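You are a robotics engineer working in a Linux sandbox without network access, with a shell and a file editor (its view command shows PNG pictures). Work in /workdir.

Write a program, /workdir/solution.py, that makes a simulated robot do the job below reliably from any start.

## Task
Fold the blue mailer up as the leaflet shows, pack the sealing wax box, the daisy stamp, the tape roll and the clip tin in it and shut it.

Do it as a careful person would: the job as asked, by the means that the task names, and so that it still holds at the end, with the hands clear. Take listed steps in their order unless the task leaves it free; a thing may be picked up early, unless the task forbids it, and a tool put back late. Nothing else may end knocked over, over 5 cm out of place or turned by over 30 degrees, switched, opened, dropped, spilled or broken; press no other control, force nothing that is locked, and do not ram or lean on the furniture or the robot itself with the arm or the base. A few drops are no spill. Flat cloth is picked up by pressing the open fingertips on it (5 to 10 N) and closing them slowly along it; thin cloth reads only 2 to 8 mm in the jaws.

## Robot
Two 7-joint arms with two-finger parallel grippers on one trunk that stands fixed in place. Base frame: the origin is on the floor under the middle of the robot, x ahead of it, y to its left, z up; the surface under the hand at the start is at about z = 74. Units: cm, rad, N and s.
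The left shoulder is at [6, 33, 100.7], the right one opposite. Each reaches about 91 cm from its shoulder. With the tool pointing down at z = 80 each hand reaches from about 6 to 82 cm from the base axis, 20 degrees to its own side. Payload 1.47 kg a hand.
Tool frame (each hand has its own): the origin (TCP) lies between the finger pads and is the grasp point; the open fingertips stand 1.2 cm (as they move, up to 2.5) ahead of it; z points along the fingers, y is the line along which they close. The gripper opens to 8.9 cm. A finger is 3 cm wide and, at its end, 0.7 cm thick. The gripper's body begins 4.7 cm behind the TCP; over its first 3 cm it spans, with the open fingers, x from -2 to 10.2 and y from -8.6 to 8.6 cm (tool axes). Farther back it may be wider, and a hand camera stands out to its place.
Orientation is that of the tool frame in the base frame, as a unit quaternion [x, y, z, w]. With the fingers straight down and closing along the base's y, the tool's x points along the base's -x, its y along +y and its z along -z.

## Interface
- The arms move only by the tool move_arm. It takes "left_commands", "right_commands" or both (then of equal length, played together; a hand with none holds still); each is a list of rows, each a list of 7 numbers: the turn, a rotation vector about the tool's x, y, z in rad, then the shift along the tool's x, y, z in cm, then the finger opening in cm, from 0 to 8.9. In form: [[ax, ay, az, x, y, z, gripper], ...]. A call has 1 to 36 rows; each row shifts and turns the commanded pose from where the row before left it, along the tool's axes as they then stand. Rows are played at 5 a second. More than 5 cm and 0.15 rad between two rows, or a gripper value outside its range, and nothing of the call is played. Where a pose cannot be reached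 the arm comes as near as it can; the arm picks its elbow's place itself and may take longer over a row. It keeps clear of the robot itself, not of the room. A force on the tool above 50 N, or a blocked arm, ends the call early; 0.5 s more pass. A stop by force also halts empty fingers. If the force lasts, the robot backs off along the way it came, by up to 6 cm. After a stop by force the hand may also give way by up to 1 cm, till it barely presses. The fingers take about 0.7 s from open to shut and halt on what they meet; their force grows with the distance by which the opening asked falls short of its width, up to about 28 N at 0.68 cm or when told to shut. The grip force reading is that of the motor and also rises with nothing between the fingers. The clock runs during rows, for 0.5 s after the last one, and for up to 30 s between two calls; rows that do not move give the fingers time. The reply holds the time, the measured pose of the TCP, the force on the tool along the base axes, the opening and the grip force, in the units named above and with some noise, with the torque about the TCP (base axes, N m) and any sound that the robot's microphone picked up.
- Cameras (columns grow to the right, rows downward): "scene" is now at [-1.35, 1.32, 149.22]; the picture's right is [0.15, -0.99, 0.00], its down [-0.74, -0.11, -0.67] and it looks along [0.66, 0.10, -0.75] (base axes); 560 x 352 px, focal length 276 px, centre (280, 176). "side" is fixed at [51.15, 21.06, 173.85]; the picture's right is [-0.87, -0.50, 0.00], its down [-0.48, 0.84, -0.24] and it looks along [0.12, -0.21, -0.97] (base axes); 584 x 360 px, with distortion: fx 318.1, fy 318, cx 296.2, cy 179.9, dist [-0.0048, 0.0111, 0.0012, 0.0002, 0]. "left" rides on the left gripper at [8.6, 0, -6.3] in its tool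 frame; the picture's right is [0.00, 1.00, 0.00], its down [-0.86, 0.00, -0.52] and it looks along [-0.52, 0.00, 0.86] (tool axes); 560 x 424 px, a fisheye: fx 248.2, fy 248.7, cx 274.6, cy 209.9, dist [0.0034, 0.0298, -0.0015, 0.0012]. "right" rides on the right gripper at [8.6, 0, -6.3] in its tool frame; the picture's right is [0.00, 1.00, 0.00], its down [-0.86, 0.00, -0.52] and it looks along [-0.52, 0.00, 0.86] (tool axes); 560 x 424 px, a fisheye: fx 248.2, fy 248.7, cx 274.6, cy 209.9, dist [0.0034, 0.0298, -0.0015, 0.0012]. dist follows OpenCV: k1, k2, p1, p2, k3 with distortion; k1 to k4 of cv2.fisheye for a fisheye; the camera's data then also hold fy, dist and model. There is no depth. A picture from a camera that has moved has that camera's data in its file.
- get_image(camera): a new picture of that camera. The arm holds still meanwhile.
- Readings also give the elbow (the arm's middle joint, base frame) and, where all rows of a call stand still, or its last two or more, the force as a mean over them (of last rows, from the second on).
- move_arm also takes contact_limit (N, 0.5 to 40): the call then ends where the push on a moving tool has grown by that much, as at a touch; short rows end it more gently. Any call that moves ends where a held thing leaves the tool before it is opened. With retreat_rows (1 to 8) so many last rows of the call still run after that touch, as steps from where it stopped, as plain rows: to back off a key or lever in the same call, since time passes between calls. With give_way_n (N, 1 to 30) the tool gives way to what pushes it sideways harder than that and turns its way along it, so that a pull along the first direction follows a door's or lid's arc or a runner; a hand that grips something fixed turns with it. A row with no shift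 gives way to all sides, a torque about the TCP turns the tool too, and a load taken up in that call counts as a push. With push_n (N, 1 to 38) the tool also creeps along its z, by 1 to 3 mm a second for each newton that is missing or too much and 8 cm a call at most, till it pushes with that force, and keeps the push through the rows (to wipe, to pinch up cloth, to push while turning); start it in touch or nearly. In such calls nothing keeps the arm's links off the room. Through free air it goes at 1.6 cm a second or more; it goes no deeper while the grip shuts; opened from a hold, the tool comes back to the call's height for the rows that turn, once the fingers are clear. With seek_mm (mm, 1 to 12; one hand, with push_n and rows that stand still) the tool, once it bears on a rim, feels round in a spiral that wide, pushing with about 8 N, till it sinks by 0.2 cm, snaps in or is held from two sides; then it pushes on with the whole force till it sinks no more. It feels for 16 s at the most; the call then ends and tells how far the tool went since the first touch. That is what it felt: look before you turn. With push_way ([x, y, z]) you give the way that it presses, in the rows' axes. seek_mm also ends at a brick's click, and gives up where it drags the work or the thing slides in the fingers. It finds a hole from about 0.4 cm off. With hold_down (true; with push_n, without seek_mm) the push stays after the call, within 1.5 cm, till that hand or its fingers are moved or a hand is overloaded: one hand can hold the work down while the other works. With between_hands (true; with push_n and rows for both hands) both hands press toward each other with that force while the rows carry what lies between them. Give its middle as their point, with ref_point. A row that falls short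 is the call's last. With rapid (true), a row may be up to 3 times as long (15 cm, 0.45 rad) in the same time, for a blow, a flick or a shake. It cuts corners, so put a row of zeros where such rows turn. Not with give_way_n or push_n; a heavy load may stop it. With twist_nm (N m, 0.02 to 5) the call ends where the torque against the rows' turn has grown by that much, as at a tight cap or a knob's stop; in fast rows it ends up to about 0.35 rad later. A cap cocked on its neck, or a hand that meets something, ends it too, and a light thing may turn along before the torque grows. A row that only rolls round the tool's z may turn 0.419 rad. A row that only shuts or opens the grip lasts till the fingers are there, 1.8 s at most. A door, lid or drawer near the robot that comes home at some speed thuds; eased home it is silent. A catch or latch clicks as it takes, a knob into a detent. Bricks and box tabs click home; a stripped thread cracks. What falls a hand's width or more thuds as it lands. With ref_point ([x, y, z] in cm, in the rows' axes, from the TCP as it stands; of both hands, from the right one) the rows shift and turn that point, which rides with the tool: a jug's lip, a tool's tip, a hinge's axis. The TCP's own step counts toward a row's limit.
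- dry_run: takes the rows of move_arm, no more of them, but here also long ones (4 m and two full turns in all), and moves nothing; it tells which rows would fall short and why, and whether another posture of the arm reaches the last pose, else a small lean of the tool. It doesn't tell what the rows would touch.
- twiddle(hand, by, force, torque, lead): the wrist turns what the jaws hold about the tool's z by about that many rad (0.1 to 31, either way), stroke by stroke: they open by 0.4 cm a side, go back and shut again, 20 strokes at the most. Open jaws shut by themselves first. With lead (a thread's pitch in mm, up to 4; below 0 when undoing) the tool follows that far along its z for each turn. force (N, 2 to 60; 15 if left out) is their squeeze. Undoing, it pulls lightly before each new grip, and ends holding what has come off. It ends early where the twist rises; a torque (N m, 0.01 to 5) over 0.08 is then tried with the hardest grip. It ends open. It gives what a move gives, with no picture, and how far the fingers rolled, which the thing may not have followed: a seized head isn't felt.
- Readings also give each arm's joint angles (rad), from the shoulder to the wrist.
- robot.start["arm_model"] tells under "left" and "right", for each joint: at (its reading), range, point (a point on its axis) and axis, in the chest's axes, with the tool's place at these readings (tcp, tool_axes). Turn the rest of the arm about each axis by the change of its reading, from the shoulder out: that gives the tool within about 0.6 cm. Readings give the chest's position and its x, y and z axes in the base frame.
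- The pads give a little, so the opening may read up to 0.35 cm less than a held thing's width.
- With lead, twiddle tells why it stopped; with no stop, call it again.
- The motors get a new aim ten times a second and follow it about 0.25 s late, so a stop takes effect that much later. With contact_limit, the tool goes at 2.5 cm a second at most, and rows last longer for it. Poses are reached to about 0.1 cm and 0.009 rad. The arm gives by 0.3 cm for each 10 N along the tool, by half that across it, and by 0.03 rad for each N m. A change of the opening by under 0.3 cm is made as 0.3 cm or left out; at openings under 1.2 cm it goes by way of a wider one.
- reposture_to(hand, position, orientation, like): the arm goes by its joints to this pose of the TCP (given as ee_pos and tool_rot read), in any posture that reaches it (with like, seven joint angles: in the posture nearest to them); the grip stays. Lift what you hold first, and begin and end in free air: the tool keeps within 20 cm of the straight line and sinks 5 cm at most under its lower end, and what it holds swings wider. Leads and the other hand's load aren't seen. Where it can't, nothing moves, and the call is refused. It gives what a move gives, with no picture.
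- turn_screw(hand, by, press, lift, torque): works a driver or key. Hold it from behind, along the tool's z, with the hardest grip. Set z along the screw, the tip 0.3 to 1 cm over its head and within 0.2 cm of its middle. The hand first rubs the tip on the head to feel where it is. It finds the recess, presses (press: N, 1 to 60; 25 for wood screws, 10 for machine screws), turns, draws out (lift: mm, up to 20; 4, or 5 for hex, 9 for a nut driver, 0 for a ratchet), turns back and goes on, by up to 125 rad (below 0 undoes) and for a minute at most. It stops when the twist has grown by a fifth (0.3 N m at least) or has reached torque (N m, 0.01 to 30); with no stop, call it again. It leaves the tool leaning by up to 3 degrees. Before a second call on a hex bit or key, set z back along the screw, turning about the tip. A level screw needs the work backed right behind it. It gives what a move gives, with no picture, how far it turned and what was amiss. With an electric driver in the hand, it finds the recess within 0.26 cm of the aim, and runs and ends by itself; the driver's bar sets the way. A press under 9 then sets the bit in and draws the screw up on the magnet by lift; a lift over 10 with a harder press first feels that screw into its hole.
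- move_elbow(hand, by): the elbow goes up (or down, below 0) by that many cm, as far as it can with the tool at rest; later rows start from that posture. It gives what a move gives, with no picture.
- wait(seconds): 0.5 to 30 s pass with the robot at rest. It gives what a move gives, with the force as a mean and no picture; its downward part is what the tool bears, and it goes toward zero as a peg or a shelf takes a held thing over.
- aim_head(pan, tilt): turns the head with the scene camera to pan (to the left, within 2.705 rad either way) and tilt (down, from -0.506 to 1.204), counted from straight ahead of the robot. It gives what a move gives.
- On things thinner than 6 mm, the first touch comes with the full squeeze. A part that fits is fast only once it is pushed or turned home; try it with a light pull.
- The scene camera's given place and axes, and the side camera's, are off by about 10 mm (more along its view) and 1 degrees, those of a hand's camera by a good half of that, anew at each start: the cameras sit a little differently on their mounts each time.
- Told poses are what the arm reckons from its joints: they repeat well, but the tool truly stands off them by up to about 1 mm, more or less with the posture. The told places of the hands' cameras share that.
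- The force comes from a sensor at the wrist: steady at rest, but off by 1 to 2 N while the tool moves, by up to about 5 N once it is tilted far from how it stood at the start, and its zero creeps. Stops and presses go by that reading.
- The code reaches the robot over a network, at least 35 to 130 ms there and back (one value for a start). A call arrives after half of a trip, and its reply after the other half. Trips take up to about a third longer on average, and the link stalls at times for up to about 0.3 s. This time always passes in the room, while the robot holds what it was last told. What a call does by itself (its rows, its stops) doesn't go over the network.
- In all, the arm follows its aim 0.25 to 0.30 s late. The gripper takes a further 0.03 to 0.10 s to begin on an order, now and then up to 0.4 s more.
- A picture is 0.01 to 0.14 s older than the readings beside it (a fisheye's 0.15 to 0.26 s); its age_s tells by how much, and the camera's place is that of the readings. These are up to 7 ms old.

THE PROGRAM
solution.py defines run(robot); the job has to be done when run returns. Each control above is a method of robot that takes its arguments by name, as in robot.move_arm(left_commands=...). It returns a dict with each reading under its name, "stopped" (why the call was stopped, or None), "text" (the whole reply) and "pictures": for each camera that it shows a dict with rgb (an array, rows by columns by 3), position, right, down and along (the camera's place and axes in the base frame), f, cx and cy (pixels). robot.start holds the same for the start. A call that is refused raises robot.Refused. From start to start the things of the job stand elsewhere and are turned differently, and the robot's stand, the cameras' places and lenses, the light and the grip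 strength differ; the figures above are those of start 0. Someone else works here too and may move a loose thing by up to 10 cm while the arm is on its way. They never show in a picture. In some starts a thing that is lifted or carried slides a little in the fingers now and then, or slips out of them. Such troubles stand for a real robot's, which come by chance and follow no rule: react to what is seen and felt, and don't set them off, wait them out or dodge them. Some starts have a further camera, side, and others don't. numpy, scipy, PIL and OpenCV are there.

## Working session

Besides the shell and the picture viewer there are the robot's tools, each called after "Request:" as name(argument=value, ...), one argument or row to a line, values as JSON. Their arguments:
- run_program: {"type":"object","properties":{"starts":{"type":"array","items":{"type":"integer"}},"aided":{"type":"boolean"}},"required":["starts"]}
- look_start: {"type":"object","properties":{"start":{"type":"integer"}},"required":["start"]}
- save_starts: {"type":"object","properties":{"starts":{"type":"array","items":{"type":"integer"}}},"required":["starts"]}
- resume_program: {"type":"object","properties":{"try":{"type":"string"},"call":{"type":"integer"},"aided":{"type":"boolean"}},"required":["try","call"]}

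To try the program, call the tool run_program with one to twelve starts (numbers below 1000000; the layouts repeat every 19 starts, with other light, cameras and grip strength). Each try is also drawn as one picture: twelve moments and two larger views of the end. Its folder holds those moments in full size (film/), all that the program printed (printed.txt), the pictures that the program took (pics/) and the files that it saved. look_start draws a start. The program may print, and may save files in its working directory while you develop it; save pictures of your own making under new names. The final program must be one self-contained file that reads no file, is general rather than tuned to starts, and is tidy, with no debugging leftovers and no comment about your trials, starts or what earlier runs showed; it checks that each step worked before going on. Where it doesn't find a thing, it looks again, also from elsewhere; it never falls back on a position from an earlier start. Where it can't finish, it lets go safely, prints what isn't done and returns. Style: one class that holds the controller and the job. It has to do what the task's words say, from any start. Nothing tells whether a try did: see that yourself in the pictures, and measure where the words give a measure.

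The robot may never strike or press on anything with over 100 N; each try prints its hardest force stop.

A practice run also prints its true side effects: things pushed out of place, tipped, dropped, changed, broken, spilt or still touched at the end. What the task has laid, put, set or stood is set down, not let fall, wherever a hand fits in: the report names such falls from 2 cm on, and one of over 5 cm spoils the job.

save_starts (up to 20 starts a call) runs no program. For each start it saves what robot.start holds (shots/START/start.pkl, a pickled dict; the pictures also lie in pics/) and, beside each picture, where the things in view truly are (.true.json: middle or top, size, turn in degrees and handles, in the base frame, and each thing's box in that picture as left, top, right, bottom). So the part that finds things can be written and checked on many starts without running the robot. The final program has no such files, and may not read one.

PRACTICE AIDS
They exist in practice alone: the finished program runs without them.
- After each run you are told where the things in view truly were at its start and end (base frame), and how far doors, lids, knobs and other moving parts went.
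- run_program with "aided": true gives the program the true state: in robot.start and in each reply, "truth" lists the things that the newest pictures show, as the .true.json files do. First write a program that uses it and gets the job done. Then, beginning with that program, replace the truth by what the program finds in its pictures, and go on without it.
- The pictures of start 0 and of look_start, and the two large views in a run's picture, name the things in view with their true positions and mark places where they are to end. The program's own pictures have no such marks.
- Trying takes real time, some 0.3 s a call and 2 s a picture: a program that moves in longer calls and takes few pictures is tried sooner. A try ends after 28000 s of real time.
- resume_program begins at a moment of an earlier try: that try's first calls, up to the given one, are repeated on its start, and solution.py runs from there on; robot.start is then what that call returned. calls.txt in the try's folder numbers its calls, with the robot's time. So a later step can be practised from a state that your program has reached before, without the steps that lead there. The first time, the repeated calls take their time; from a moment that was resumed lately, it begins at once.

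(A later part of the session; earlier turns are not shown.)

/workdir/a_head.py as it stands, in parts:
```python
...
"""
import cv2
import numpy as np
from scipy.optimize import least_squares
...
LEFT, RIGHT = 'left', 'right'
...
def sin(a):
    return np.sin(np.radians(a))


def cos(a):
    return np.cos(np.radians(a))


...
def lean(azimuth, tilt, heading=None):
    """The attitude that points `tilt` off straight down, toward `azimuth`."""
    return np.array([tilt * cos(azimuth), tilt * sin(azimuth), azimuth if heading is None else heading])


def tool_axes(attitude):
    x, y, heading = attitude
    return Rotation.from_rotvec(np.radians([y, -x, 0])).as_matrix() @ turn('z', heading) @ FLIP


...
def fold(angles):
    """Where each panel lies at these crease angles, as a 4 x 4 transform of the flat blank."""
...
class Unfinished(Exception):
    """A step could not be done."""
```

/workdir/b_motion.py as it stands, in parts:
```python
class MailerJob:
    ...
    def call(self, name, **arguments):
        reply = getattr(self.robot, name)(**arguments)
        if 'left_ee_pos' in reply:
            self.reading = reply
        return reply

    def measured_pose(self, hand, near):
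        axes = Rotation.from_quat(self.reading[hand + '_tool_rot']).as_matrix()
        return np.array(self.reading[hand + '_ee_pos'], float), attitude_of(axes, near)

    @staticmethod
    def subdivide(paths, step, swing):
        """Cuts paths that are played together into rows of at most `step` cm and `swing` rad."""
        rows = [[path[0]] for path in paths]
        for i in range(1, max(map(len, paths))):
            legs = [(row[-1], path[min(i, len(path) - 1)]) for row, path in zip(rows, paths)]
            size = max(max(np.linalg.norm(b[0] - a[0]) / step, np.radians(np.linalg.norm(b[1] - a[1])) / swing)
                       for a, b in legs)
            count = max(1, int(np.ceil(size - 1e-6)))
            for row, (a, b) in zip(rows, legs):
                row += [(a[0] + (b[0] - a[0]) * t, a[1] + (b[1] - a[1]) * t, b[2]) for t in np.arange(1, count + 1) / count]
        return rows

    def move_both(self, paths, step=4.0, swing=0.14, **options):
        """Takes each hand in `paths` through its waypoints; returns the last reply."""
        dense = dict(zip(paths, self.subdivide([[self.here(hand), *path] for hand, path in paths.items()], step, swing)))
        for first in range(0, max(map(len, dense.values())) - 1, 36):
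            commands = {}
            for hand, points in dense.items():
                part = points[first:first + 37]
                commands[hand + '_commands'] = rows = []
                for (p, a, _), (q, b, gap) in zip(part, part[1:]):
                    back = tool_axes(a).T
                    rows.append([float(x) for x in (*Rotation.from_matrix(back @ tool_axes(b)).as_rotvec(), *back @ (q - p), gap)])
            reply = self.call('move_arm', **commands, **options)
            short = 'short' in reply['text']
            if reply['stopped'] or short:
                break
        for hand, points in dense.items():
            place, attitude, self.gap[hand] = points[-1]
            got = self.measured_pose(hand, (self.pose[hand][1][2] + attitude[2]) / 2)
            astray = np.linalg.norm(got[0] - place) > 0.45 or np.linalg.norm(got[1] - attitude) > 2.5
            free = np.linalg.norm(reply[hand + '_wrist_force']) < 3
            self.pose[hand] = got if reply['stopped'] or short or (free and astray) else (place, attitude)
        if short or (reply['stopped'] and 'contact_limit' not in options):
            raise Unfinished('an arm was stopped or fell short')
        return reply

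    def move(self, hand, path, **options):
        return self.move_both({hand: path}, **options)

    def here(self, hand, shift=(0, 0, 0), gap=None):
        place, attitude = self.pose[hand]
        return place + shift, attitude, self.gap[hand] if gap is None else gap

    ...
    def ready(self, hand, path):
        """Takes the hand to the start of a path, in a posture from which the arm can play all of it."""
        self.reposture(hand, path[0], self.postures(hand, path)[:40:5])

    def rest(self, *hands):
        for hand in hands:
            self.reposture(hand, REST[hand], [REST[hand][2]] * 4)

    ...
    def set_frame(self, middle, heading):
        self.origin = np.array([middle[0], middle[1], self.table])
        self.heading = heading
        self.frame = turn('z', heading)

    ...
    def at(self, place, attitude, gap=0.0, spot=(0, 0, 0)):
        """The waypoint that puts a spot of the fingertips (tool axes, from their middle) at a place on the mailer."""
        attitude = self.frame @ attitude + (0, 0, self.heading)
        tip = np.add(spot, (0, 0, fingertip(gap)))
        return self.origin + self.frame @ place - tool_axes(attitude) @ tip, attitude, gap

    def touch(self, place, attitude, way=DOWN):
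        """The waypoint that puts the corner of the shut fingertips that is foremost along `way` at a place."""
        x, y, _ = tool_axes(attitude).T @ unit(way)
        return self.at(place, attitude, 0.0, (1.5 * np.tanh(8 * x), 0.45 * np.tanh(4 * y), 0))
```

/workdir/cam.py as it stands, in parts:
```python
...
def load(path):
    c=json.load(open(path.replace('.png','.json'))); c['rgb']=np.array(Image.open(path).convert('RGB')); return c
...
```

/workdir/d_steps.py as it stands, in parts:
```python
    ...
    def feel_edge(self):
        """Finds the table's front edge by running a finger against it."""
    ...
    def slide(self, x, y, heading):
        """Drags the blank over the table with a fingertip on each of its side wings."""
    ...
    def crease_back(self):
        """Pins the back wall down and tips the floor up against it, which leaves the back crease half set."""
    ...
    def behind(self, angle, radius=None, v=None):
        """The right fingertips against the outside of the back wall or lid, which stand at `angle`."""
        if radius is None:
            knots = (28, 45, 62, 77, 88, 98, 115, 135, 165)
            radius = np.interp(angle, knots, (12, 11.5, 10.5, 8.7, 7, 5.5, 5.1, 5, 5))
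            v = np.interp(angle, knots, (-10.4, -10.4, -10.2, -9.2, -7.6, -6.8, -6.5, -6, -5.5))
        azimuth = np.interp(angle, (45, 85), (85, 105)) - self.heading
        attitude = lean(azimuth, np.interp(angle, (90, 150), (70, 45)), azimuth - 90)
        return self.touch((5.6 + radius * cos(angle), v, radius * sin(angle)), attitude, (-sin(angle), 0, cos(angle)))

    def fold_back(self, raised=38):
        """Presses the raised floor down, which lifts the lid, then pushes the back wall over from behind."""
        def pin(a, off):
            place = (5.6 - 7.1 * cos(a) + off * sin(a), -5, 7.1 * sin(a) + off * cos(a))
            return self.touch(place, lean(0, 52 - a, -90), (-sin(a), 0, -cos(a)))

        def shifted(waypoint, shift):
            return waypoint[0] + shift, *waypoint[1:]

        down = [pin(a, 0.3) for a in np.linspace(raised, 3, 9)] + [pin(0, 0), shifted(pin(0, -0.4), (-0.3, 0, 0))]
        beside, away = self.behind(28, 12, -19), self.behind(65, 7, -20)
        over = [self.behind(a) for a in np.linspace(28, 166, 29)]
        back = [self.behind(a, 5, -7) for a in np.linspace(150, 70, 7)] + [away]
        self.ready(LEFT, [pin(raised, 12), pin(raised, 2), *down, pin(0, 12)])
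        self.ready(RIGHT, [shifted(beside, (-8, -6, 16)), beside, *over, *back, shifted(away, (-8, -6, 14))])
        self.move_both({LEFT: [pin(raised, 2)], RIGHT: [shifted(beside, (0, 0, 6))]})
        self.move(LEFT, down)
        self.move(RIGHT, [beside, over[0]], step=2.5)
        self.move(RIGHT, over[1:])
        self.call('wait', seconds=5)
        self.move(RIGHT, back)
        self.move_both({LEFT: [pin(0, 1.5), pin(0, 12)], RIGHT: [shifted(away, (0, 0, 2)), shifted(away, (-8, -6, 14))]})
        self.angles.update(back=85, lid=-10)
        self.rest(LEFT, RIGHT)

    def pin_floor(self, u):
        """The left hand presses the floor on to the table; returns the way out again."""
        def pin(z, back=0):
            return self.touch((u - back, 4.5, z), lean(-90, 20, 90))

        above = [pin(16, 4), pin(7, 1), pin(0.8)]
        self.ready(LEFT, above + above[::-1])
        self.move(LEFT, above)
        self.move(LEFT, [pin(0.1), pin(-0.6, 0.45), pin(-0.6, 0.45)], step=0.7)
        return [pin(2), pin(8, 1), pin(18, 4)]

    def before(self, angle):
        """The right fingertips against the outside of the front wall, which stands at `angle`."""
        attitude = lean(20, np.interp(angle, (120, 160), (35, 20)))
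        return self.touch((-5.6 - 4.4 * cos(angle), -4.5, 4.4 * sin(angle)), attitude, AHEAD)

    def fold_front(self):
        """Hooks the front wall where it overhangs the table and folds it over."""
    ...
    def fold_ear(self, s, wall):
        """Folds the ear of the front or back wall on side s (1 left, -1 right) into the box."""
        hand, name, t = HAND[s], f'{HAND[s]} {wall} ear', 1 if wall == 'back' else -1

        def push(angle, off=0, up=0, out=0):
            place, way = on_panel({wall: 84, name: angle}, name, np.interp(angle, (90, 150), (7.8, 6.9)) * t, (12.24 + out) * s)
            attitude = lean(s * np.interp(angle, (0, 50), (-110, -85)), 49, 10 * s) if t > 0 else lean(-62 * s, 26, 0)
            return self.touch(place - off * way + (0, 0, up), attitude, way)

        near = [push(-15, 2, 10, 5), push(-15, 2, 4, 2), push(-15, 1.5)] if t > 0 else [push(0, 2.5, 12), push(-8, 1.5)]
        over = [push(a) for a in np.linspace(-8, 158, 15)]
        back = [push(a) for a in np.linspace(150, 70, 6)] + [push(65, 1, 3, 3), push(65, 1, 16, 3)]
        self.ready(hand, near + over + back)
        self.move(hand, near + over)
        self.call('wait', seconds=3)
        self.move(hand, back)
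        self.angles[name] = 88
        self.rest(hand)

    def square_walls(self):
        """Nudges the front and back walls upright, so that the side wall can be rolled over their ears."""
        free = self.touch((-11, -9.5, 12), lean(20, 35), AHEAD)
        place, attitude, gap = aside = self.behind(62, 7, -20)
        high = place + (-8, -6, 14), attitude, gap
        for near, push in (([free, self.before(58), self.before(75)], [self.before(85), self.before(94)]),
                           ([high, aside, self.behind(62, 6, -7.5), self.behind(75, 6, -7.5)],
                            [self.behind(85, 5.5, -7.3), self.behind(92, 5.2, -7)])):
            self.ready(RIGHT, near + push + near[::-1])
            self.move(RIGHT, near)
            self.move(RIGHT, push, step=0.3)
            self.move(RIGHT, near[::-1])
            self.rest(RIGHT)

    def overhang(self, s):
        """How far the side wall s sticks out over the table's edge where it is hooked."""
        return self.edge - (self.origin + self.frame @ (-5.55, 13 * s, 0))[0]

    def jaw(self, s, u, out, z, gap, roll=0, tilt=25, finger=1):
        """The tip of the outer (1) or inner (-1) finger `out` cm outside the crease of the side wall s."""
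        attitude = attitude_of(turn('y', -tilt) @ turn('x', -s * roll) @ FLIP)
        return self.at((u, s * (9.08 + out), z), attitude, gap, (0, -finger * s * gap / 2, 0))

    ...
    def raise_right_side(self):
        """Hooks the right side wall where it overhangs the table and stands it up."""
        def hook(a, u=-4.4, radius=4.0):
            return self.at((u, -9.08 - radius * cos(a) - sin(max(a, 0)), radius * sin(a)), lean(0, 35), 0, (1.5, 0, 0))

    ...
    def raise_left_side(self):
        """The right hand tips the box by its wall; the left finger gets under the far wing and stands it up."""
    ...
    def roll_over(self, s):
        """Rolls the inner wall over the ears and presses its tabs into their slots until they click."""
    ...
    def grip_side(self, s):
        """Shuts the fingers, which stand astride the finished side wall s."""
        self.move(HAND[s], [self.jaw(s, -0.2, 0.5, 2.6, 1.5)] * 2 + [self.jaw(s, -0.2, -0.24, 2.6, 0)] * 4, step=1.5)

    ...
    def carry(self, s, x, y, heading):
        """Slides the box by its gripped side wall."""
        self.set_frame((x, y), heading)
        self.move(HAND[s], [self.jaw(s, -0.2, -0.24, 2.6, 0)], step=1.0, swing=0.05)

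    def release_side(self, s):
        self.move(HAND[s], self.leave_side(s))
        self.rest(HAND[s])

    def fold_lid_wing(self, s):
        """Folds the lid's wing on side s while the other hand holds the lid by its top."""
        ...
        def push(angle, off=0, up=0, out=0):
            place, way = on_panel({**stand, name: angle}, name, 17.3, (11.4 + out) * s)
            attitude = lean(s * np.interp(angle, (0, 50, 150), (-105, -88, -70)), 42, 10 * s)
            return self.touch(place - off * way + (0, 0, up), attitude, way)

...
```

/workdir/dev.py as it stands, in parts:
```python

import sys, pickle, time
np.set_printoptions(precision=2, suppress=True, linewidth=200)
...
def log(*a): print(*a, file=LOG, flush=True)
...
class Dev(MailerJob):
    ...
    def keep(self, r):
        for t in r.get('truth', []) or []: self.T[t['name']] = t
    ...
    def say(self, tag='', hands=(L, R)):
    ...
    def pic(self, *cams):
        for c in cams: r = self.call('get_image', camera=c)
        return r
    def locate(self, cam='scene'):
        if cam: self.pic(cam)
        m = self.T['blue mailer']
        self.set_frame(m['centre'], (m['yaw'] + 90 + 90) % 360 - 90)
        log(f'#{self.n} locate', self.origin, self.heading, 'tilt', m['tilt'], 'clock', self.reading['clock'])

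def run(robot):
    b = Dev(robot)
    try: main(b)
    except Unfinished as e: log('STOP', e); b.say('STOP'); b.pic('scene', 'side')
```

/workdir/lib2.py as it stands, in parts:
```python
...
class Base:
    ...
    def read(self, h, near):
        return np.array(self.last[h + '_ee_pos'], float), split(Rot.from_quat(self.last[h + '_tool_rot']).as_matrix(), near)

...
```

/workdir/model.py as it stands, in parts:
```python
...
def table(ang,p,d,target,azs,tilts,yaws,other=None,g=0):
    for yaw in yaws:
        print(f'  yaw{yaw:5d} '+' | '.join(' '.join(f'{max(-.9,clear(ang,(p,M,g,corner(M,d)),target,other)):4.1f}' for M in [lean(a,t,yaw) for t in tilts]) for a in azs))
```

View /workdir/runs/037_start12/film.png

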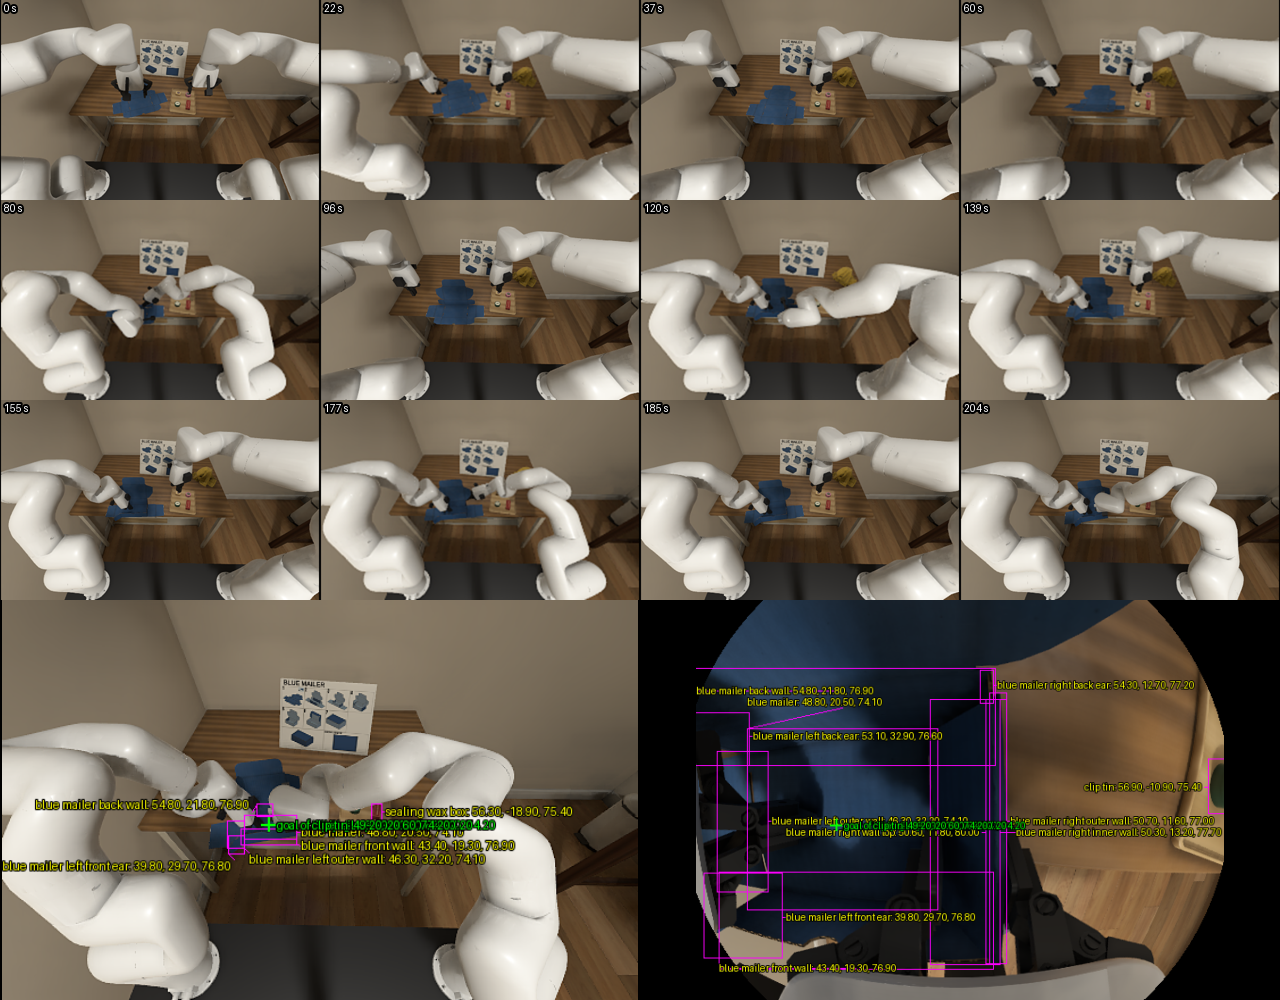

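```bash
cd /workdir && python3 - <<'E'
import re
s=open('b_motion.py').read()
a=s.index("    def move_both("); b=s.index("    def move(self")
s=s[:a]+'''    @staticmethod
    def rows(points):
        """The move_arm rows that lead through these waypoints."""
        rows = []
        for (p, a, _), (q, b, gap) in zip(points, points[1:]):
            back = tool_axes(a).T
            rows.append([float(x) for x in (*Rotation.from_matrix(back @ tool_axes(b)).as_rotvec(), *back @ (q - p), gap)])
        return rows

    def move_both(self, paths, step=4.0, swing=0.14, **options):
        """Takes each hand in `paths` through its waypoints; returns the last reply."""
        dense = dict(zip(paths, self.subdivide([[self.here(hand), *path] for hand, path in paths.items()], step, swing)))
        reply = self.call('move_arm', **{hand + '_commands': self.rows(points[:37]) for hand, points in dense.items()}, **options)
        short, stop = 'short' in reply['text'], reply['stopped']
        row = re.search(r'stopped in row (\\d+)', reply['text'])
        done = int(row[1]) if row else 36
        remaining = {hand: [self.here(hand)] for hand in self.pose if stop}
        for hand, points in dense.items():
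            place, attitude, self.gap[hand] = points[:done + 1][-1]
            self.pose[hand], remaining[hand] = (place, attitude), points[done + (not stop):]
        for hand, (place, attitude) in self.pose.items():
            got = self.measured_pose(hand, attitude[2])
            astray = np.linalg.norm(got[0] - place) > 0.45 or np.linalg.norm(got[1] - attitude) > 2.5
            if stop or (hand in paths and (short or (astray and np.linalg.norm(reply[hand + '_wrist_force']) < 3))):
                self.pose[hand] = got
        if stop and 'left the tool' not in stop and 'contact_limit' in options:
            return reply
        if short or (stop and 'left the tool' not in stop):
            raise Unfinished('an arm was stopped or fell short')
        return self.move_both(remaining, step, swing, **options) if all(remaining.values()) else reply

'''+s[b:]
open('b_motion.py','w').write(s)
s=open('a_head.py').read()
s=s.replace('import cv2\n','import re\n\nimport cv2\n',1)
open('a_head.py','w').write(s)
s=open('dev.py').read()
s=s.replace("import sys, pickle, time","import sys, pickle, time, base64")
a=s.index("def run(robot):")
s=s[:a]+'''SKIP = ('robot', 'reading', 'arms', 'resumed')
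def run(robot):
    b = Dev(robot); first = None
    if b.resumed and STATE:
        first, state = pickle.loads(base64.b64decode(STATE)); vars(b).update(state); b.keep(robot.start)
    try:
        for name, step in stages(b):
            if first and name != first: continue
            first = None
            if not hasattr(robot, 'fake'): pickle.dump((name, {k: v for k, v in vars(b).items() if k not in SKIP}), open(f'state_{name}.pkl', 'wb'))
            log(f'== {name} after call {b.n}'); step()
    except Unfinished as e: log('STOP', e); b.say('STOP'); b.pic('scene', 'left', 'right')
'''
open('dev.py','w').write(s)
open('mk','w').write('''#!/bin/bash
# ./mk            fresh build;  ./mk RUN STAGE   build that resumes at this stage of that run
cd /workdir; cat a_head.py b_motion.py c_vision.py d_steps.py dev.py armmodel.py exp.py > solution.py
if [ -n "$2" ]; then d=$(ls -d runs/$1*); echo "STATE = '$(base64 -w0 $d/state_$2.pkl)'" >> solution.py; echo $d $(grep "^== $2 " $d/log.txt); else echo "STATE = None" >> solution.py; fi
python3 -m py_compile solution.py
''')
open('exp.py','w').write('''
def stages(b):
    def t():
        b.edge=47.79; b.left_bound=65; b.gap={L:0,R:0}; b.n=78; b.set_frame((48.6,20.5),9); b.pose[R]=b.jaw(-1, -5, 0.3, 9.3, 0, 40, 32)[:2]
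        p,a=b.measured_pose(L,90); b.pose[L]=(p+(-0.3,0,-0.45),a)
        b.roll_over(-1); b.grip_side(-1); b.locate(); b.pic('right','left')
    return [('t',t)]
''')
E
./mk; cat runs/037_start12/calls.txt | tail -6; cat dry.py fake.py | head -80
```

```text
76 192.0 s move_arm
77 195.4 s move_arm
78 199.2 s move_arm
79 204.0 s move_arm
80 204.1 s get_image
81 204.2 s get_image
"""kinematic dry run: python3 dry.py edge Y [grep]"""
import sys,os,pickle,numpy as np,runpy,inspect,time
os.environ['OMP_NUM_THREADS']='1'
from scipy.spatial.transform import Rotation as Rot
from kin import *
A=arms(0)
class Dry:
    class Refused(Exception): pass
    def __init__(s,edge,Y):
        st=pickle.load(open('/workdir/shots/0/start.pkl','rb')); s.edge=edge; s.Y=Y; s.box=[edge+12,Y+1,12]
        s.q={h:np.array(st[h+'_joint angles']) for h in A}
        s.g={h:8.9 for h in A}; s.cmd={h:A[h].fk(s.q[h])[:2] for h in A}; s.start={**st,**s.reply()}
    def reply(s):
        r={'stopped':None,'text':'clock click','clock':0,'pictures':{},'truth':[{'name':'blue mailer','centre':[s.box[0],s.box[1],74.1],'yaw':s.box[2]-90,'tilt':0}]}
        for h in A:
            p,M=s.cmd[h]; r.update({h+'_ee_pos':list(p),h+'_tool_rot':list(Rot.from_matrix(M).as_quat()),h+'_wrist_force':[0,0,0],h+'_finger_gap':s.g[h],h+'_gripper_force':0,h+'_joint angles':list(s.q[h])})
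        return r
    def move_arm(s,left_commands=None,right_commands=None,**kw):
        st=inspect.stack(0); names=[f.function for f in st]
        for h,rows in (('left',left_commands),('right',right_commands)):
            p,M=s.cmd[h]
            for r in rows or []:
                assert np.linalg.norm(r[:3])<=.15 and np.linalg.norm(r[3:6])<=5
                p=p+M@np.array(r[3:6]); M=M@Rot.from_rotvec(r[:3]).as_matrix(); s.g[h]=r[6]
                s.q[h],e,_=A[h].ik(s.q[h],p,M)
                if e>.3: print('   short',names[3:6],h,round(e,1))
                if 'feel_edge' in names and 'contact_limit' in kw and p[0]>s.edge-1.1: break
            s.cmd[h]=(p,M)
        fr=[f.frame.f_locals for f in st if f.function in('slide','carry') and 'x' in f.frame.f_locals]
        if fr: s.box=[fr[0]['x'],fr[0]['y'],fr[0]['heading']]
        return s.reply()
    def reposture_to(s,hand,position,orientation,like):
        s.cmd[hand]=(np.array(position,float),Rot.from_quat(orientation).as_matrix()); s.q[hand]=A[hand].ik(like,*s.cmd[hand])[0]
        return s.reply()
    def get_image(s,camera): return {'truth':s.reply()['truth']}
    def wait(s,seconds): return s.reply()
def go(a):
    d=f'/workdir/tmp/dry{a[0]}_{a[1]}'; os.makedirs(d,exist_ok=True); os.chdir(d); runpy.run_path('/workdir/solution.py')['run'](Dry(*a))
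    out=[]
    for l in open('log.txt'):
        if ' ready ' in l:
            c=np.array(l.split('cost [')[1].split(']')[0].split(),float)
            if (c[:7].sum()>1.0 or c[7:].max()>1.2) if len(sys.argv)<2 else any(k in l for k in sys.argv[1:]): out.append(f'{a} {l.strip()}')
    return '\n'.join(out)
if __name__=='__main__':
    from multiprocessing import Pool
    print('cost: miss room ease wall inner low other | in out')
    with Pool(2) as P: print('\n'.join(P.map(go,[(47.8,20),(46,12),(46,27),(52,16),(52,27),(49,24)],1)))
"""kinematics-only robot: python3 fake.py edge Y"""
import sys,os,pickle,numpy as np,runpy,inspect
from scipy.spatial.transform import Rotation as Rot
from kin import *
np.set_printoptions(precision=1,suppress=True,linewidth=200)
class Fake:
    class Refused(Exception): pass
    def __init__(s,edge,Y,noise=0,seed=0):
        s.A=arms(0); st=pickle.load(open('/workdir/shots/0/start.pkl','rb')); s.edge=edge; s.Y=Y
        s.q={h:np.array(st[h+'_joint angles']) for h in s.A}; s.g={h:8.9 for h in s.A}; s.box=[60,Y,10]; s.t=0; s.stat={}
        s.cmd={h:s.A[h].fk(s.q[h])[:2] for h in s.A}; s.start=s.reply(); s.rng=np.random.default_rng(seed); s.noise=noise
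    def reply(s):
        r={'stopped':None,'text':'','clock':s.t,'pictures':{},'truth':[{'name':'blue mailer','centre':[s.box[0],s.box[1],74.1],'yaw':s.box[2]-90,'tilt':0}]}
        for h in s.A:
            p,M=s.cmd[h]; r.update({h+'_ee_pos':list(p),h+'_tool_rot':list(Rot.from_matrix(M).as_quat()),h+'_wrist_force':[0,0,0],h+'_finger_gap':s.g[h],h+'_gripper_force':0,h+'_joint angles':list(np.round(s.q[h],2))})
        return r
    def who(s):
        fr=[f for f in inspect.stack(0) if f.filename.endswith('solution.py')]; i=[f.function for f in fr].index('main')
        return fr[i-1].function if fr[i-1].function!='place' else 'place', fr[i].lineno, fr[i].frame.f_lasti, fr[i-1].frame.f_locals
    def move_arm(s,left_commands=None,right_commands=None,**kw):
        name,line,li,loc=s.who()
        for h,rows in (('left',left_commands),('right',right_commands)):
            if not rows: continue
            p,M=s.cmd[h]; q=s.q[h]; A=s.A[h]; d=s.stat.setdefault((line,li,name,h),dict(q0=q.copy(),j6=[9,-9],lim=9,err=0,speed=0,ymax=-99))
            for r in rows:
                q0=q
                for j in range(2):
                    p=p+M@np.array(r[3:6])/2; M=M@Rot.from_rotvec(np.array(r[:3])/2).as_matrix(); q,e,a=A.ik(q,p,M)
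                P=A.fk(q)[2]; d['ymax']=max(d['ymax'],P[4:,1].max())
                d['j6']=[min(d['j6'][0],q[5]),max(d['j6'][1],q[5])]; d['lim']=min(d['lim'],np.minimum(q-A.rng[:,0],A.rng[:,1]-q).min()); d['err']=max(d['err'],e,a*20); d['speed']=max(d['speed'],np.abs(q-q0).max()); s.g[h]=r[6]
                if name=='feel_edge' and 'contact_limit' in kw and p[0]>s.edge-1.1: break
            s.cmd[h]=(p,M); s.q[h]=q; d['q1']=q
```

Request:
resume_program(
  try="037_start12",
  call=78,
  aided=true,
)

```text
start 12: the program ran to its end; ended at 228 s after 15 calls; force stops 0; side effects: mailer is still touched; mailer right inner is still touched; picture: runs/038_start12/film.png
truly, at the start (base frame, cm): blue mailer middle [59.0, 17.5, 74.1], turned -72.0 degrees; sealing wax box middle [56.3, -18.9, 75.4], turned 168.0 degrees; blue mailer inside top [59.4, 17.7, 74.2], turned -72.0 degrees; daisy stamp middle [67.8, -12.3, 75.5], turned 75.0 degrees; tape roll middle [66.7, -20.3, 75.4], turned 82.0 degrees; clip tin middle [56.9, -10.9, 75.4], turned 97.0 degrees; gift tray middle [61.3, -15.5, 74.6], turned 82.0 degrees; blue mailer front wall middle [51.0, 14.9, 74.1], turned to 0.0 degrees (shut 90.0, open 0.0); blue mailer left front ear middle [47.6, 25.7, 74.1], turned to -0.0 degrees (shut 90.0, open 0.0); blue mailer right front ear middle [54.6, 4.2, 74.1], turned to -0.0 degrees (shut 90.0, open 0.0); blue mailer left outer wall middle [55.3, 28.9, 74.1], turned to -0.0 degrees (shut 90.0, open 0.0); blue mailer right inner wall middle [64.6, 0.4, 74.1], turned to 0.0 degrees (shut 90.0, open 0.0); blue mailer left wall top middle [54.3, 31.8, 74.1], turned to 0.0 degrees (shut 90.0, open 0.0); blue mailer right wall top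 middle [63.7, 3.3, 74.1], turned to 0.0 degrees (shut 90.0, open 0.0); blue mailer right outer wall middle [62.7, 6.2, 74.1], turned to -0.0 degrees (shut 90.0, open 0.0); blue mailer left inner wall middle [53.4, 34.7, 74.1], turned to 0.0 degrees (shut 90.0, open 0.0)
truly, at the end (base frame, cm): blue mailer middle [48.8, 20.5, 74.1], turned -80.0 degrees; sealing wax box middle [56.3, -18.9, 75.4], turned 168.0 degrees; blue mailer inside top [49.2, 20.6, 74.2], turned -80.0 degrees; daisy stamp middle [67.8, -12.3, 75.5], turned 75.0 degrees; tape roll middle [66.7, -20.3, 75.4], turned 82.0 degrees; clip tin middle [56.9, -10.9, 75.4], turned 97.0 degrees; blue mailer right wall top middle [50.4, 11.7, 79.9], turned to 64.6 degrees (shut 90.0, open 0.0); blue mailer right inner wall middle [50.3, 12.3, 77.2], turned to 108.7 degrees (shut 90.0, open 0.0); blue mailer right outer wall middle [50.4, 11.5, 77.0], turned to 89.6 degrees (shut 90.0, open 0.0); blue mailer right back ear middle [53.8, 12.4, 77.1], turned to 89.7 degrees (shut 90.0, open 0.0); blue mailer right front ear middle [47.3, 11.2, 76.7], turned to 89.5 degrees (shut 90.0, open 0.0); blue mailer back wall middle [54.7, 21.5, 76.9], turned to 82.8 degrees (shut 90.0, open 0.0); blue mailer front wall middle [43.4, 19.5, 76.9], turned to 91.2 degrees (shut 90.0, open 0.0); blue mailer left outer wall middle [46.8, 32.3, 74.1], turned to 0.0 degrees (shut 90.0, open 0.0); blue mailer left back ear middle [53.4, 32.7, 76.7], turned to -15.1 degrees (shut 90.0, open 0.0); blue mailer right lid wing middle [58.4, 11.7, 85.2], turned to 6.3 degrees (shut 90.0, open 0.0)
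truly, parts that move: blue mailer front wall turns from 90 (shut) to 0 (open) degrees: 0 at the start, 0 to 159.5 on the way, 91.2 at the end; blue mailer left front ear turns from 90 (shut) to 0 (open) degrees: -0 at the start, -66.1 to -0 on the way, -34.9 at the end; blue mailer right front ear turns from 90 (shut) to 0 (open) degrees: -0 at the start, -66.1 to 160.7 on the way, 89.5 at the end; blue mailer left outer wall turns from 90 (shut) to 0 (open) degrees: -0 at the start, -0 to 0.5 on the way, 0 at the end; blue mailer right inner wall turns from 90 (shut) to 0 (open) degrees: 0 at the start, 0 to 121.2 on the way, 108.7 at the end; blue mailer left wall top turns from 90 (shut) to 0 (open) degrees: 0 at the start, 0 to 0.2 on the way, 0.2 at the end; blue mailer right wall top turns from 90 (shut) to 0 (open) degrees: 0 at the start, 0 to 72 on the way, 64.6 at the end; blue mailer right outer wall turns from 90 (shut) to 0 (open) degrees: -0 at the start, -0 to 90.4 on the way, 89.6 at the end
```

```bash
cd /workdir && ./lg | cut -c1-220 | tail -32
```

```text
== /workdir/runs/038_start12
== t after call 0
#79 roll_over: R[-0.3 -8.1 2.1] F[-0.3 0.9 0.8] g2.64 | [0.1 -0.0 0.1] y2 t0 Rinner 93, Rfront ear 92, Router 90, Rwall top 64, Rback ear 90, back 81, front 91, Lback ear -15, Lfront ear -35
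#80 roll_over: R[-0.2 -8.7 3.0] F[0.1 1.5 0.5] g1.32 | [-0.0 -0.1 0.1] y2 t0 Rwall top 61, Rinner 108
#81 roll_over: R[2.5 -8.9 2.8] F[-0.4 0.7 -0.8] g0.65 | [0.2 -0.0 0.1] y1 t0 Rwall top 58, Rinner 121, Rfront ear 90, Rlid wing 6
   !! stopped in row 8 (right hand): the held thing left the tool; the commanded pose is now the measured one []
#82 roll_over: L[0.5 2.8 0.7] F[-0.3 0.4 10.1] R[2.6 -8.9 2.8] F[-1.1 -0.4 -1.9] g0.65 | [0.2 -0.0 0.1] y1 t0 
#83 roll_over: R[2.8 -8.8 2.3] F[-2.8 -3.1 11.1] g0.68 | [0.2 -0.0 0.1] y1 t0 Rinner 116, Rwall top 64, back 83
#84 roll_over: R[2.6 -8.8 2.9] F[-0.0 1.2 -0.6] g1.24 | [0.2 -0.0 0.1] y1 t0 Rwall top 62, Rinner 112
#85 roll_over: R[2.6 -8.8 2.9] F[-0.5 -1.9 -0.2] g0.68 | [0.2 -0.0 0.1] y1 t0 Rinner 118
#86 roll_over: R[2.7 -8.8 2.2] F[-5.5 -6.6 16.3] g0.72 | [0.2 -0.0 0.1] y1 t0 Rinner 113, Rwall top 66
#87 roll_over: R[2.6 -8.8 3.0] F[-0.4 1.1 -0.3] g1.36 | [0.2 -0.0 0.1] y1 t0 Rwall top 63, Rinner 110
#88 roll_over: R[2.6 -8.8 3.0] F[0.4 0.3 -0.4] g0.68 | [0.2 -0.0 0.1] y1 t0 Rinner 116
#89 roll_over: R[2.7 -8.8 2.2] F[-5.1 -4.5 17.8] g0.68 | [0.2 -0.0 0.1] y1 t0 Rinner 108, Rwall top 72
#90 roll_over: R[2.6 -8.8 2.9] F[-0.3 1.0 -0.4] g1.36 | [0.2 -0.0 0.1] y1 t0 Rwall top 65
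STOP the right wall did not click home
#90 STOP: L[0.5 2.8 0.7] F[-0.1 0.7 9.7] R[2.6 -8.8 2.9] F[-0.3 1.0 -0.4] g1.36 | [0.2 -0.0 0.1] y1 t0 
```

```bash
cd /workdir && cat > exp.py <<'E'

def stages(b):
    def t():
        b.edge=47.79; b.left_bound=65; b.gap={L:0,R:0}; b.n=78; b.set_frame((48.6,20.5),9); b.pose[R]=b.jaw(-1, -5, 0.3, 9.3, 0, 40, 32)[:2]
        b.pose[L]=b.measured_pose(L,90); b.locate()
        def pin(z, back=0): return b.touch((0.2 - back, 4.5, z), lean(-90, 20, 90))
        b.move(L,[b.here(L,(0,0,1)),pin(1)]); b.move(L, [pin(0.1), pin(-0.6, 0.45), pin(-0.6, 0.45)], step=0.7); b.locate()
        b.roll_over(-1); b.grip_side(-1); b.locate(); b.pic('right','left')
    return [('t',t)]
E
./mk
```

```text
(no output)
```

Request:
resume_program(
  try="037_start12",
  call=78,
  aided=true,
)

```text
start 12: the program ran to its end; ended at 232 s after 19 calls; force stops 0; side effects: mailer is still touched; mailer right side is still touched; mailer right inner is still touched; picture: runs/039_start12/film.png
truly, at the start (base frame, cm): blue mailer middle [59.0, 17.5, 74.1], turned -72.0 degrees; sealing wax box middle [56.3, -18.9, 75.4], turned 168.0 degrees; blue mailer inside top [59.4, 17.7, 74.2], turned -72.0 degrees; daisy stamp middle [67.8, -12.3, 75.5], turned 75.0 degrees; tape roll middle [66.7, -20.3, 75.4], turned 82.0 degrees; clip tin middle [56.9, -10.9, 75.4], turned 97.0 degrees; gift tray middle [61.3, -15.5, 74.6], turned 82.0 degrees; blue mailer front wall middle [51.0, 14.9, 74.1], turned to 0.0 degrees (shut 90.0, open 0.0); blue mailer left front ear middle [47.6, 25.7, 74.1], turned to -0.0 degrees (shut 90.0, open 0.0); blue mailer right front ear middle [54.6, 4.2, 74.1], turned to -0.0 degrees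 (shut 90.0, open 0.0); blue mailer left outer wall middle [55.3, 28.9, 74.1], turned to -0.0 degrees (shut 90.0, open 0.0); blue mailer right inner wall middle [64.6, 0.4, 74.1], turned to 0.0 degrees (shut 90.0, open 0.0); blue mailer left wall top middle [54.3, 31.8, 74.1], turned to 0.0 degrees (shut 90.0, open 0.0); blue mailer right wall top middle [63.7, 3.3, 74.1], turned to 0.0 degrees (shut 90.0, open 0.0); blue mailer right outer wall middle [62.7, 6.2, 74.1], turned to -0.0 degrees (shut 90.0, open 0.0); blue mailer left inner wall middle [53.4, 34.7, 74.1], turned to 0.0 degrees (shut 90.0, open 0.0)
truly, at the end (base frame, cm): blue mailer middle [49.2, 23.9, 74.1], turned -84.0 degrees; sealing wax box middle [56.3, -18.9, 75.4], turned 168.0 degrees; blue mailer inside top [49.6, 24.0, 74.2], turned -84.0 degrees; daisy stamp middle [67.8, -12.3, 75.5], turned 75.0 degrees; tape roll middle [66.7, -20.3, 75.4], turned 82.0 degrees; clip tin middle [56.9, -10.9, 75.4], turned 97.0 degrees; blue mailer right wall top middle [50.1, 15.1, 79.9], turned to 59.1 degrees (shut 90.0, open 0.0); blue mailer right inner wall middle [50.0, 15.8, 77.3], turned to 111.3 degrees (shut 90.0, open 0.0); blue mailer right outer wall middle [50.1, 14.9, 77.0], turned to 90.1 degrees (shut 90.0, open 0.0); blue mailer right back ear middle [53.6, 15.5, 77.1], turned to 90.2 degrees (shut 90.0, open 0.0); blue mailer right front ear middle [47.0, 14.8, 76.7], turned to 89.7 degrees (shut 90.0, open 0.0); blue mailer front wall middle [43.6, 23.4, 76.9], turned to 91.0 degrees (shut 90.0, open 0.0); blue mailer back wall middle [55.1, 24.5, 76.9], turned to 82.4 degrees (shut 90.0, open 0.0); blue mailer right lid wing middle [58.2, 14.4, 85.2], turned to 6.3 degrees (shut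 90.0, open 0.0); blue mailer left outer wall middle [48.0, 35.8, 74.1], turned to 0.4 degrees (shut 90.0, open 0.0); blue mailer left front ear middle [41.1, 34.0, 76.8], turned to -34.9 degrees (shut 90.0, open 0.0)
truly, parts that move: blue mailer front wall turns from 90 (shut) to 0 (open) degrees: 0 at the start, 0 to 91.8 on the way, 91 at the end; blue mailer left front ear turns from 90 (shut) to 0 (open) degrees: -0 at the start, -35 to -0 on the way, -34.9 at the end; blue mailer right front ear turns from 90 (shut) to 0 (open) degrees: -0 at the start, -0 to 91.8 on the way, 89.7 at the end; blue mailer left outer wall turns from 90 (shut) to 0 (open) degrees: -0 at the start, -0 to 0.5 on the way, 0.4 at the end; blue mailer right inner wall turns from 90 (shut) to 0 (open) degrees: 0 at the start, 0 to 124.3 on the way, 111.3 at the end; blue mailer left wall top turns from 90 (shut) to 0 (open) degrees: 0 at the start, 0 to 0.2 on the way, 0.2 at the end; blue mailer right wall top turns from 90 (shut) to 0 (open) degrees: 0 at the start, 0 to 59.1 on the way, 59.1 at the end; blue mailer right outer wall turns from 90 (shut) to 0 (open) degrees: -0 at the start, -0 to 90.4 on the way, 90.1 at the end
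```

```bash
cd /workdir && ./lg | cut -c1-220 | tail -32
```

```text
== /workdir/runs/039_start12
== t after call 0
#79 locate [48.7 20.5 74. ] 11.0 tilt 0 clock 198.1
#80 t: L[-0.3 3.1 0.8] F[0.7 0.3 0.3] | [0.6 3.2 0.1] y-6 t0 front 92, Rinner 3, back 79, Rfront ear 92, Rback ear 90, Router 69, Lfront ear -35, lid -12, Lback ear -15
#81 t: L[0.1 3.2 0.7] F[-0.7 2.2 13.5] | [0.9 3.6 0.1] y-7 t0 Router 67
#82 locate [48.9 24.2 74. ] 4.0 tilt 0 clock 200.8
#83 roll_over: R[-0.3 -8.0 2.1] F[-0.3 1.1 0.5] g2.59 | [0.0 0.0 0.1] y0 t0 Rinner 102, Router 89, Rlid wing 6
#84 roll_over: R[-0.2 -8.7 3.0] F[-0.0 -0.1 0.7] g1.15 | [-0.0 -0.1 0.1] y1 t0 Rinner 117, Rfront ear 90, back 81
#85 roll_over: R[2.1 -8.9 2.8] F[0.0 0.7 -0.3] g1.44 | [0.2 -0.4 0.1] y2 t0 
   !! stopped in row 3 (right hand): the held thing left the tool; the commanded pose is now the measured one []
#86 roll_over: L[-0.6 -0.5 0.7] F[2.0 1.6 13.2] R[2.6 -9.1 2.9] F[-2.4 -5.7 0.9] g0.72 | [0.3 -0.4 0.1] y2 t0 Rinner 124
#87 roll_over: R[2.8 -9.1 2.4] F[-5.5 -8.6 15.6] g0.72 | [0.3 -0.4 0.1] y2 t0 
#88 roll_over: R[2.5 -8.8 2.8] F[0.0 -1.1 -1.5] g1.32 | [0.2 -0.4 0.1] y2 t0 Rinner 115
#89 roll_over: R[2.5 -8.7 3.0] F[-0.2 0.2 0.4] g1.6 | [0.3 -0.3 0.1] y2 t0 
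#90 roll_over: R[2.8 -9.1 2.4] F[-6.7 -10.4 21.0] g0.68 | [0.3 -0.3 0.1] y2 t0 Rinner 124, back 82
#91 roll_over: R[2.6 -8.8 2.9] F[0.1 -0.7 -1.0] g1.32 | [0.3 -0.3 0.1] y2 t0 Rinner 115
#92 roll_over: R[2.6 -9.1 2.9] F[-2.0 -5.6 0.0] g0.68 | [0.3 -0.3 0.1] y2 t0 Rinner 124
#93 roll_over: R[2.7 -9.0 2.2] F[-5.6 -8.5 19.8] g0.72 | [0.3 -0.3 0.1] y2 t0 Rinner 112
#94 roll_over: R[2.5 -8.8 3.0] F[-0.5 -0.3 -0.9] g1.27 | [0.3 -0.3 0.1] y2 t0 
STOP the right wall did not click home
#94 STOP: L[-0.6 -0.4 0.7] F[1.5 2.4 13.5] R[2.5 -8.8 3.0] F[-0.5 -0.3 -0.9] g1.27 | [0.3 -0.3 0.1] y2 t0 
```

```bash
cd /workdir
python3 - <<'E'
s=open('d_steps.py').read()
s=s.replace("(-10.4, -10.4, -10.2, -9.2, -7.6, -6.8, -6.5, -6, -5.5))","(-10.4, -10.4, -10.2, -9.2, -7.6, -6.8, -6.5, -5.8, -4.5))")
s=s.replace("np.interp(angle, (90, 150), (70, 45)), azimuth - 90)","np.interp(angle, (90, 135, 160), (70, 50, 28)), azimuth - 90)")
s=s.replace("np.linspace(28, 166, 29)","np.linspace(28, 169, 29)")
s=s.replace("back = [self.behind(a, 5, -7) for a in np.linspace(150, 70, 7)] + [away]","back = [self.behind(a, 5, v) for a, v in zip(np.linspace(155, 70, 8), np.linspace(-4.7, -7, 8))] + [away]")
s=s.replace("self.behind(28, 12, -19), self.behind(65, 7, -20)","self.behind(28, 12, -19), self.behind(50, 8, -20)")
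s=s.replace("self.angles.update(back=85, lid=-10)","self.angles.update(back=90, lid=-10)")
s=s.replace("near = [push(-15, 2, 10, 5), push(-15, 2, 4, 2), push(-15, 1.5)] if t > 0 else [push(0, 2.5, 12), push(-8, 1.5)]",
 "near = [push(-38, 2, 10, 5), push(-38, 2, 4, 2)] if t > 0 else [push(-38, 2, 12)]")
s=s.replace("over = [push(a) for a in np.linspace(-8, 158, 15)]","over = [push(-38, 1.5)] + [push(a) for a in np.linspace(-35, 158, 17)]")
a=s.index("    def pin_floor"); b=s.index("    def before")
s=s[:a]+'''    def pin(self, u, z):
        return self.touch((u, 4.5, z), lean(-90, 20, 90))

    def pin_floor(self, u):
        """The left hand, which is just above the floor, presses it on to the table."""
        self.move(LEFT, [self.pin(u, 0.8), self.pin(u, 0.1)] + [self.pin(u - 0.45, -0.6)] * 2, step=0.7)

    def pull_to_edge(self):
        """Drags the pinned mailer back until its right side wall can be hooked."""
        self.move(LEFT, [self.here(LEFT, (1.1 * (self.overhang(-1) - 3.2), 0, 0))], step=0.15)

'''+s[b:]
s=s.replace("self.at((u, -9.08","self.at((u, -9.08")
s=s.replace("aside = self.behind(62, 7, -20)","aside = self.behind(62, 7, -20)")
open('d_steps.py','w').write(s)
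open('exp.py','w').write('''
def stages(b):
    def begin():
        b.locate(None); b.move_both({h: [b.here(h, gap=0)] for h in (L, R)}); b.rest(L, R); b.feel_edge()
        T = b.T.get('gift tray'); b.Y = vars(b.robot).get('Y', 20)
        if T:
            c, s = abs(cos(T['yaw'])), abs(sin(T['yaw'])); b.Y = max(12, T['centre'][1] + (T['size'][0] * s + T['size'][1] * c) / 2 + 24)
        b.left_bound = max(b.Y + 45, 55); log('edge', b.edge, 'Y', b.Y)
        for i in range(3):
            if abs(b.origin[0] - b.edge - 3.3) < 0.5 and abs(b.heading + 5) < 2.5 and abs(b.origin[1] - b.Y) < 1: break
            b.slide(b.edge + 3.3, b.Y, -5); b.locate()
    def back(): b.crease_back(); b.fold_back(); b.locate()
    def pull(least):
        for i in range(3):
            log('overhang', b.overhang(-1))
            if b.overhang(-1) > least: break
            b.pull_to_edge(); b.locate()
    def front():
        above = [b.pin(-2.4, 16), b.pin(0.6, 7), b.pin(1.6, 0.8)]
        b.ready(L, above + above[::-1]); b.move(L, above); b.pin_floor(1.6)
        b.fold_front(); b.locate(); pull(2.8); b.move(L, [b.here(L, (0, 0, 1.5))], step=0.5); b.pin_floor(-0.3); b.locate()
    def right_ears(): b.fold_ear(-1, 'back'); b.locate(); b.fold_ear(-1, 'front'); b.locate(); pull(2.5)
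    def square(): b.square_walls(); b.locate(); pull(2.1)
    def right_wall():
        b.raise_right_side(); b.roll_over(-1); b.grip_side(-1); b.move(L, [b.here(L, d) for d in ((0, 0, 2.5), (-1, 0, 9), (-4, 0, 19))]); b.rest(L); b.locate()
    def left_ears():
        b.carry(-1, max(52, b.edge + 2.5), b.Y - 11, 0); b.locate()
        b.fold_ear(1, 'back'); b.locate(); b.fold_ear(1, 'front'); b.locate()
    def left_wall():
        b.carry(-1, max(b.edge + 6.2, 56), b.Y - 11, 0); b.locate()
        b.raise_left_side(); b.roll_over(1); b.release_side(1); b.locate()
        b.carry(-1, max(b.edge + 4.5, 54), b.Y - 11, 0); b.release_side(-1); b.locate()
    def wings():
        b.fold_lid_wing(1); b.locate(); b.fold_lid_wing(-1); b.locate(); b.pic('left', 'right'); b.say()
    return [(f.__name__, f) for f in (begin, back, front, right_ears, square, right_wall, left_ears, left_wall, wings)]
''')
s=open('dry.py').read()
s=s.replace("s.edge=edge; s.Y=Y;","s.fake=1; s.edge=edge; s.Y=Y;")
open('dry.py','w').write(s)
E
./mk; python3 -c "
import json;print([t for t in json.load(open('shots/12/pics/000_scene.true.json'))['things'] if 'tray' in t['name']])" 2>&1 | tail -1 | cut -c1-400; ls shots/12/pics; time python3 dry.py
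```

```text
[{'name': 'gift tray', 'centre': [61.3, -15.5, 74.6], 'size': [19.0, 24.0, 1.2], 'yaw': 82.0, 'tilt': 0, 'foot_top_z': [74.0, 75.2], 'box': [296, 155, 343, 202]}]
000_left.json
000_left.png
000_left.true.json
000_right.json
000_right.png
000_right.true.json
000_scene.json
000_scene.png
000_scene.true.json
000_side.json
000_side.png
000_side.true.json
cost: miss room ease wall inner low other | in out

(46, 12) #25 fold_back ready r [-0.8 0.4 0.8 2.0 1.1 1.1 -0.7] off 0.0 cost [0.0 0.0 0.0 0.0 0.0 0.0 1.1 0.3 0.3]


(52, 27) #24 fold_back ready l [0.5 0.3 -0.3 2.0 0.1 0.7 -1.5] off 0.0 cost [0.0 0.5 0.6 0.0 0.0 0.0 0.0 0.2 0.4]
(52, 27) #48 fold_ear ready r [0.3 1.3 0.1 0.6 0.7 1.3 0.4] off 0.0 cost [0.0 0.0 1.3 0.0 0.0 0.0 0.0 0.3 0.2]
(52, 27) #87 fold_ear ready l [-0.4 1.3 0.5 0.5 0.3 1.8 0.1] off 0.0 cost [0.0 0.0 1.8 0.0 0.0 0.0 0.0 0.5 0.2]

real	0m21.632s
user	0m41.336s
sys	0m0.357s
```

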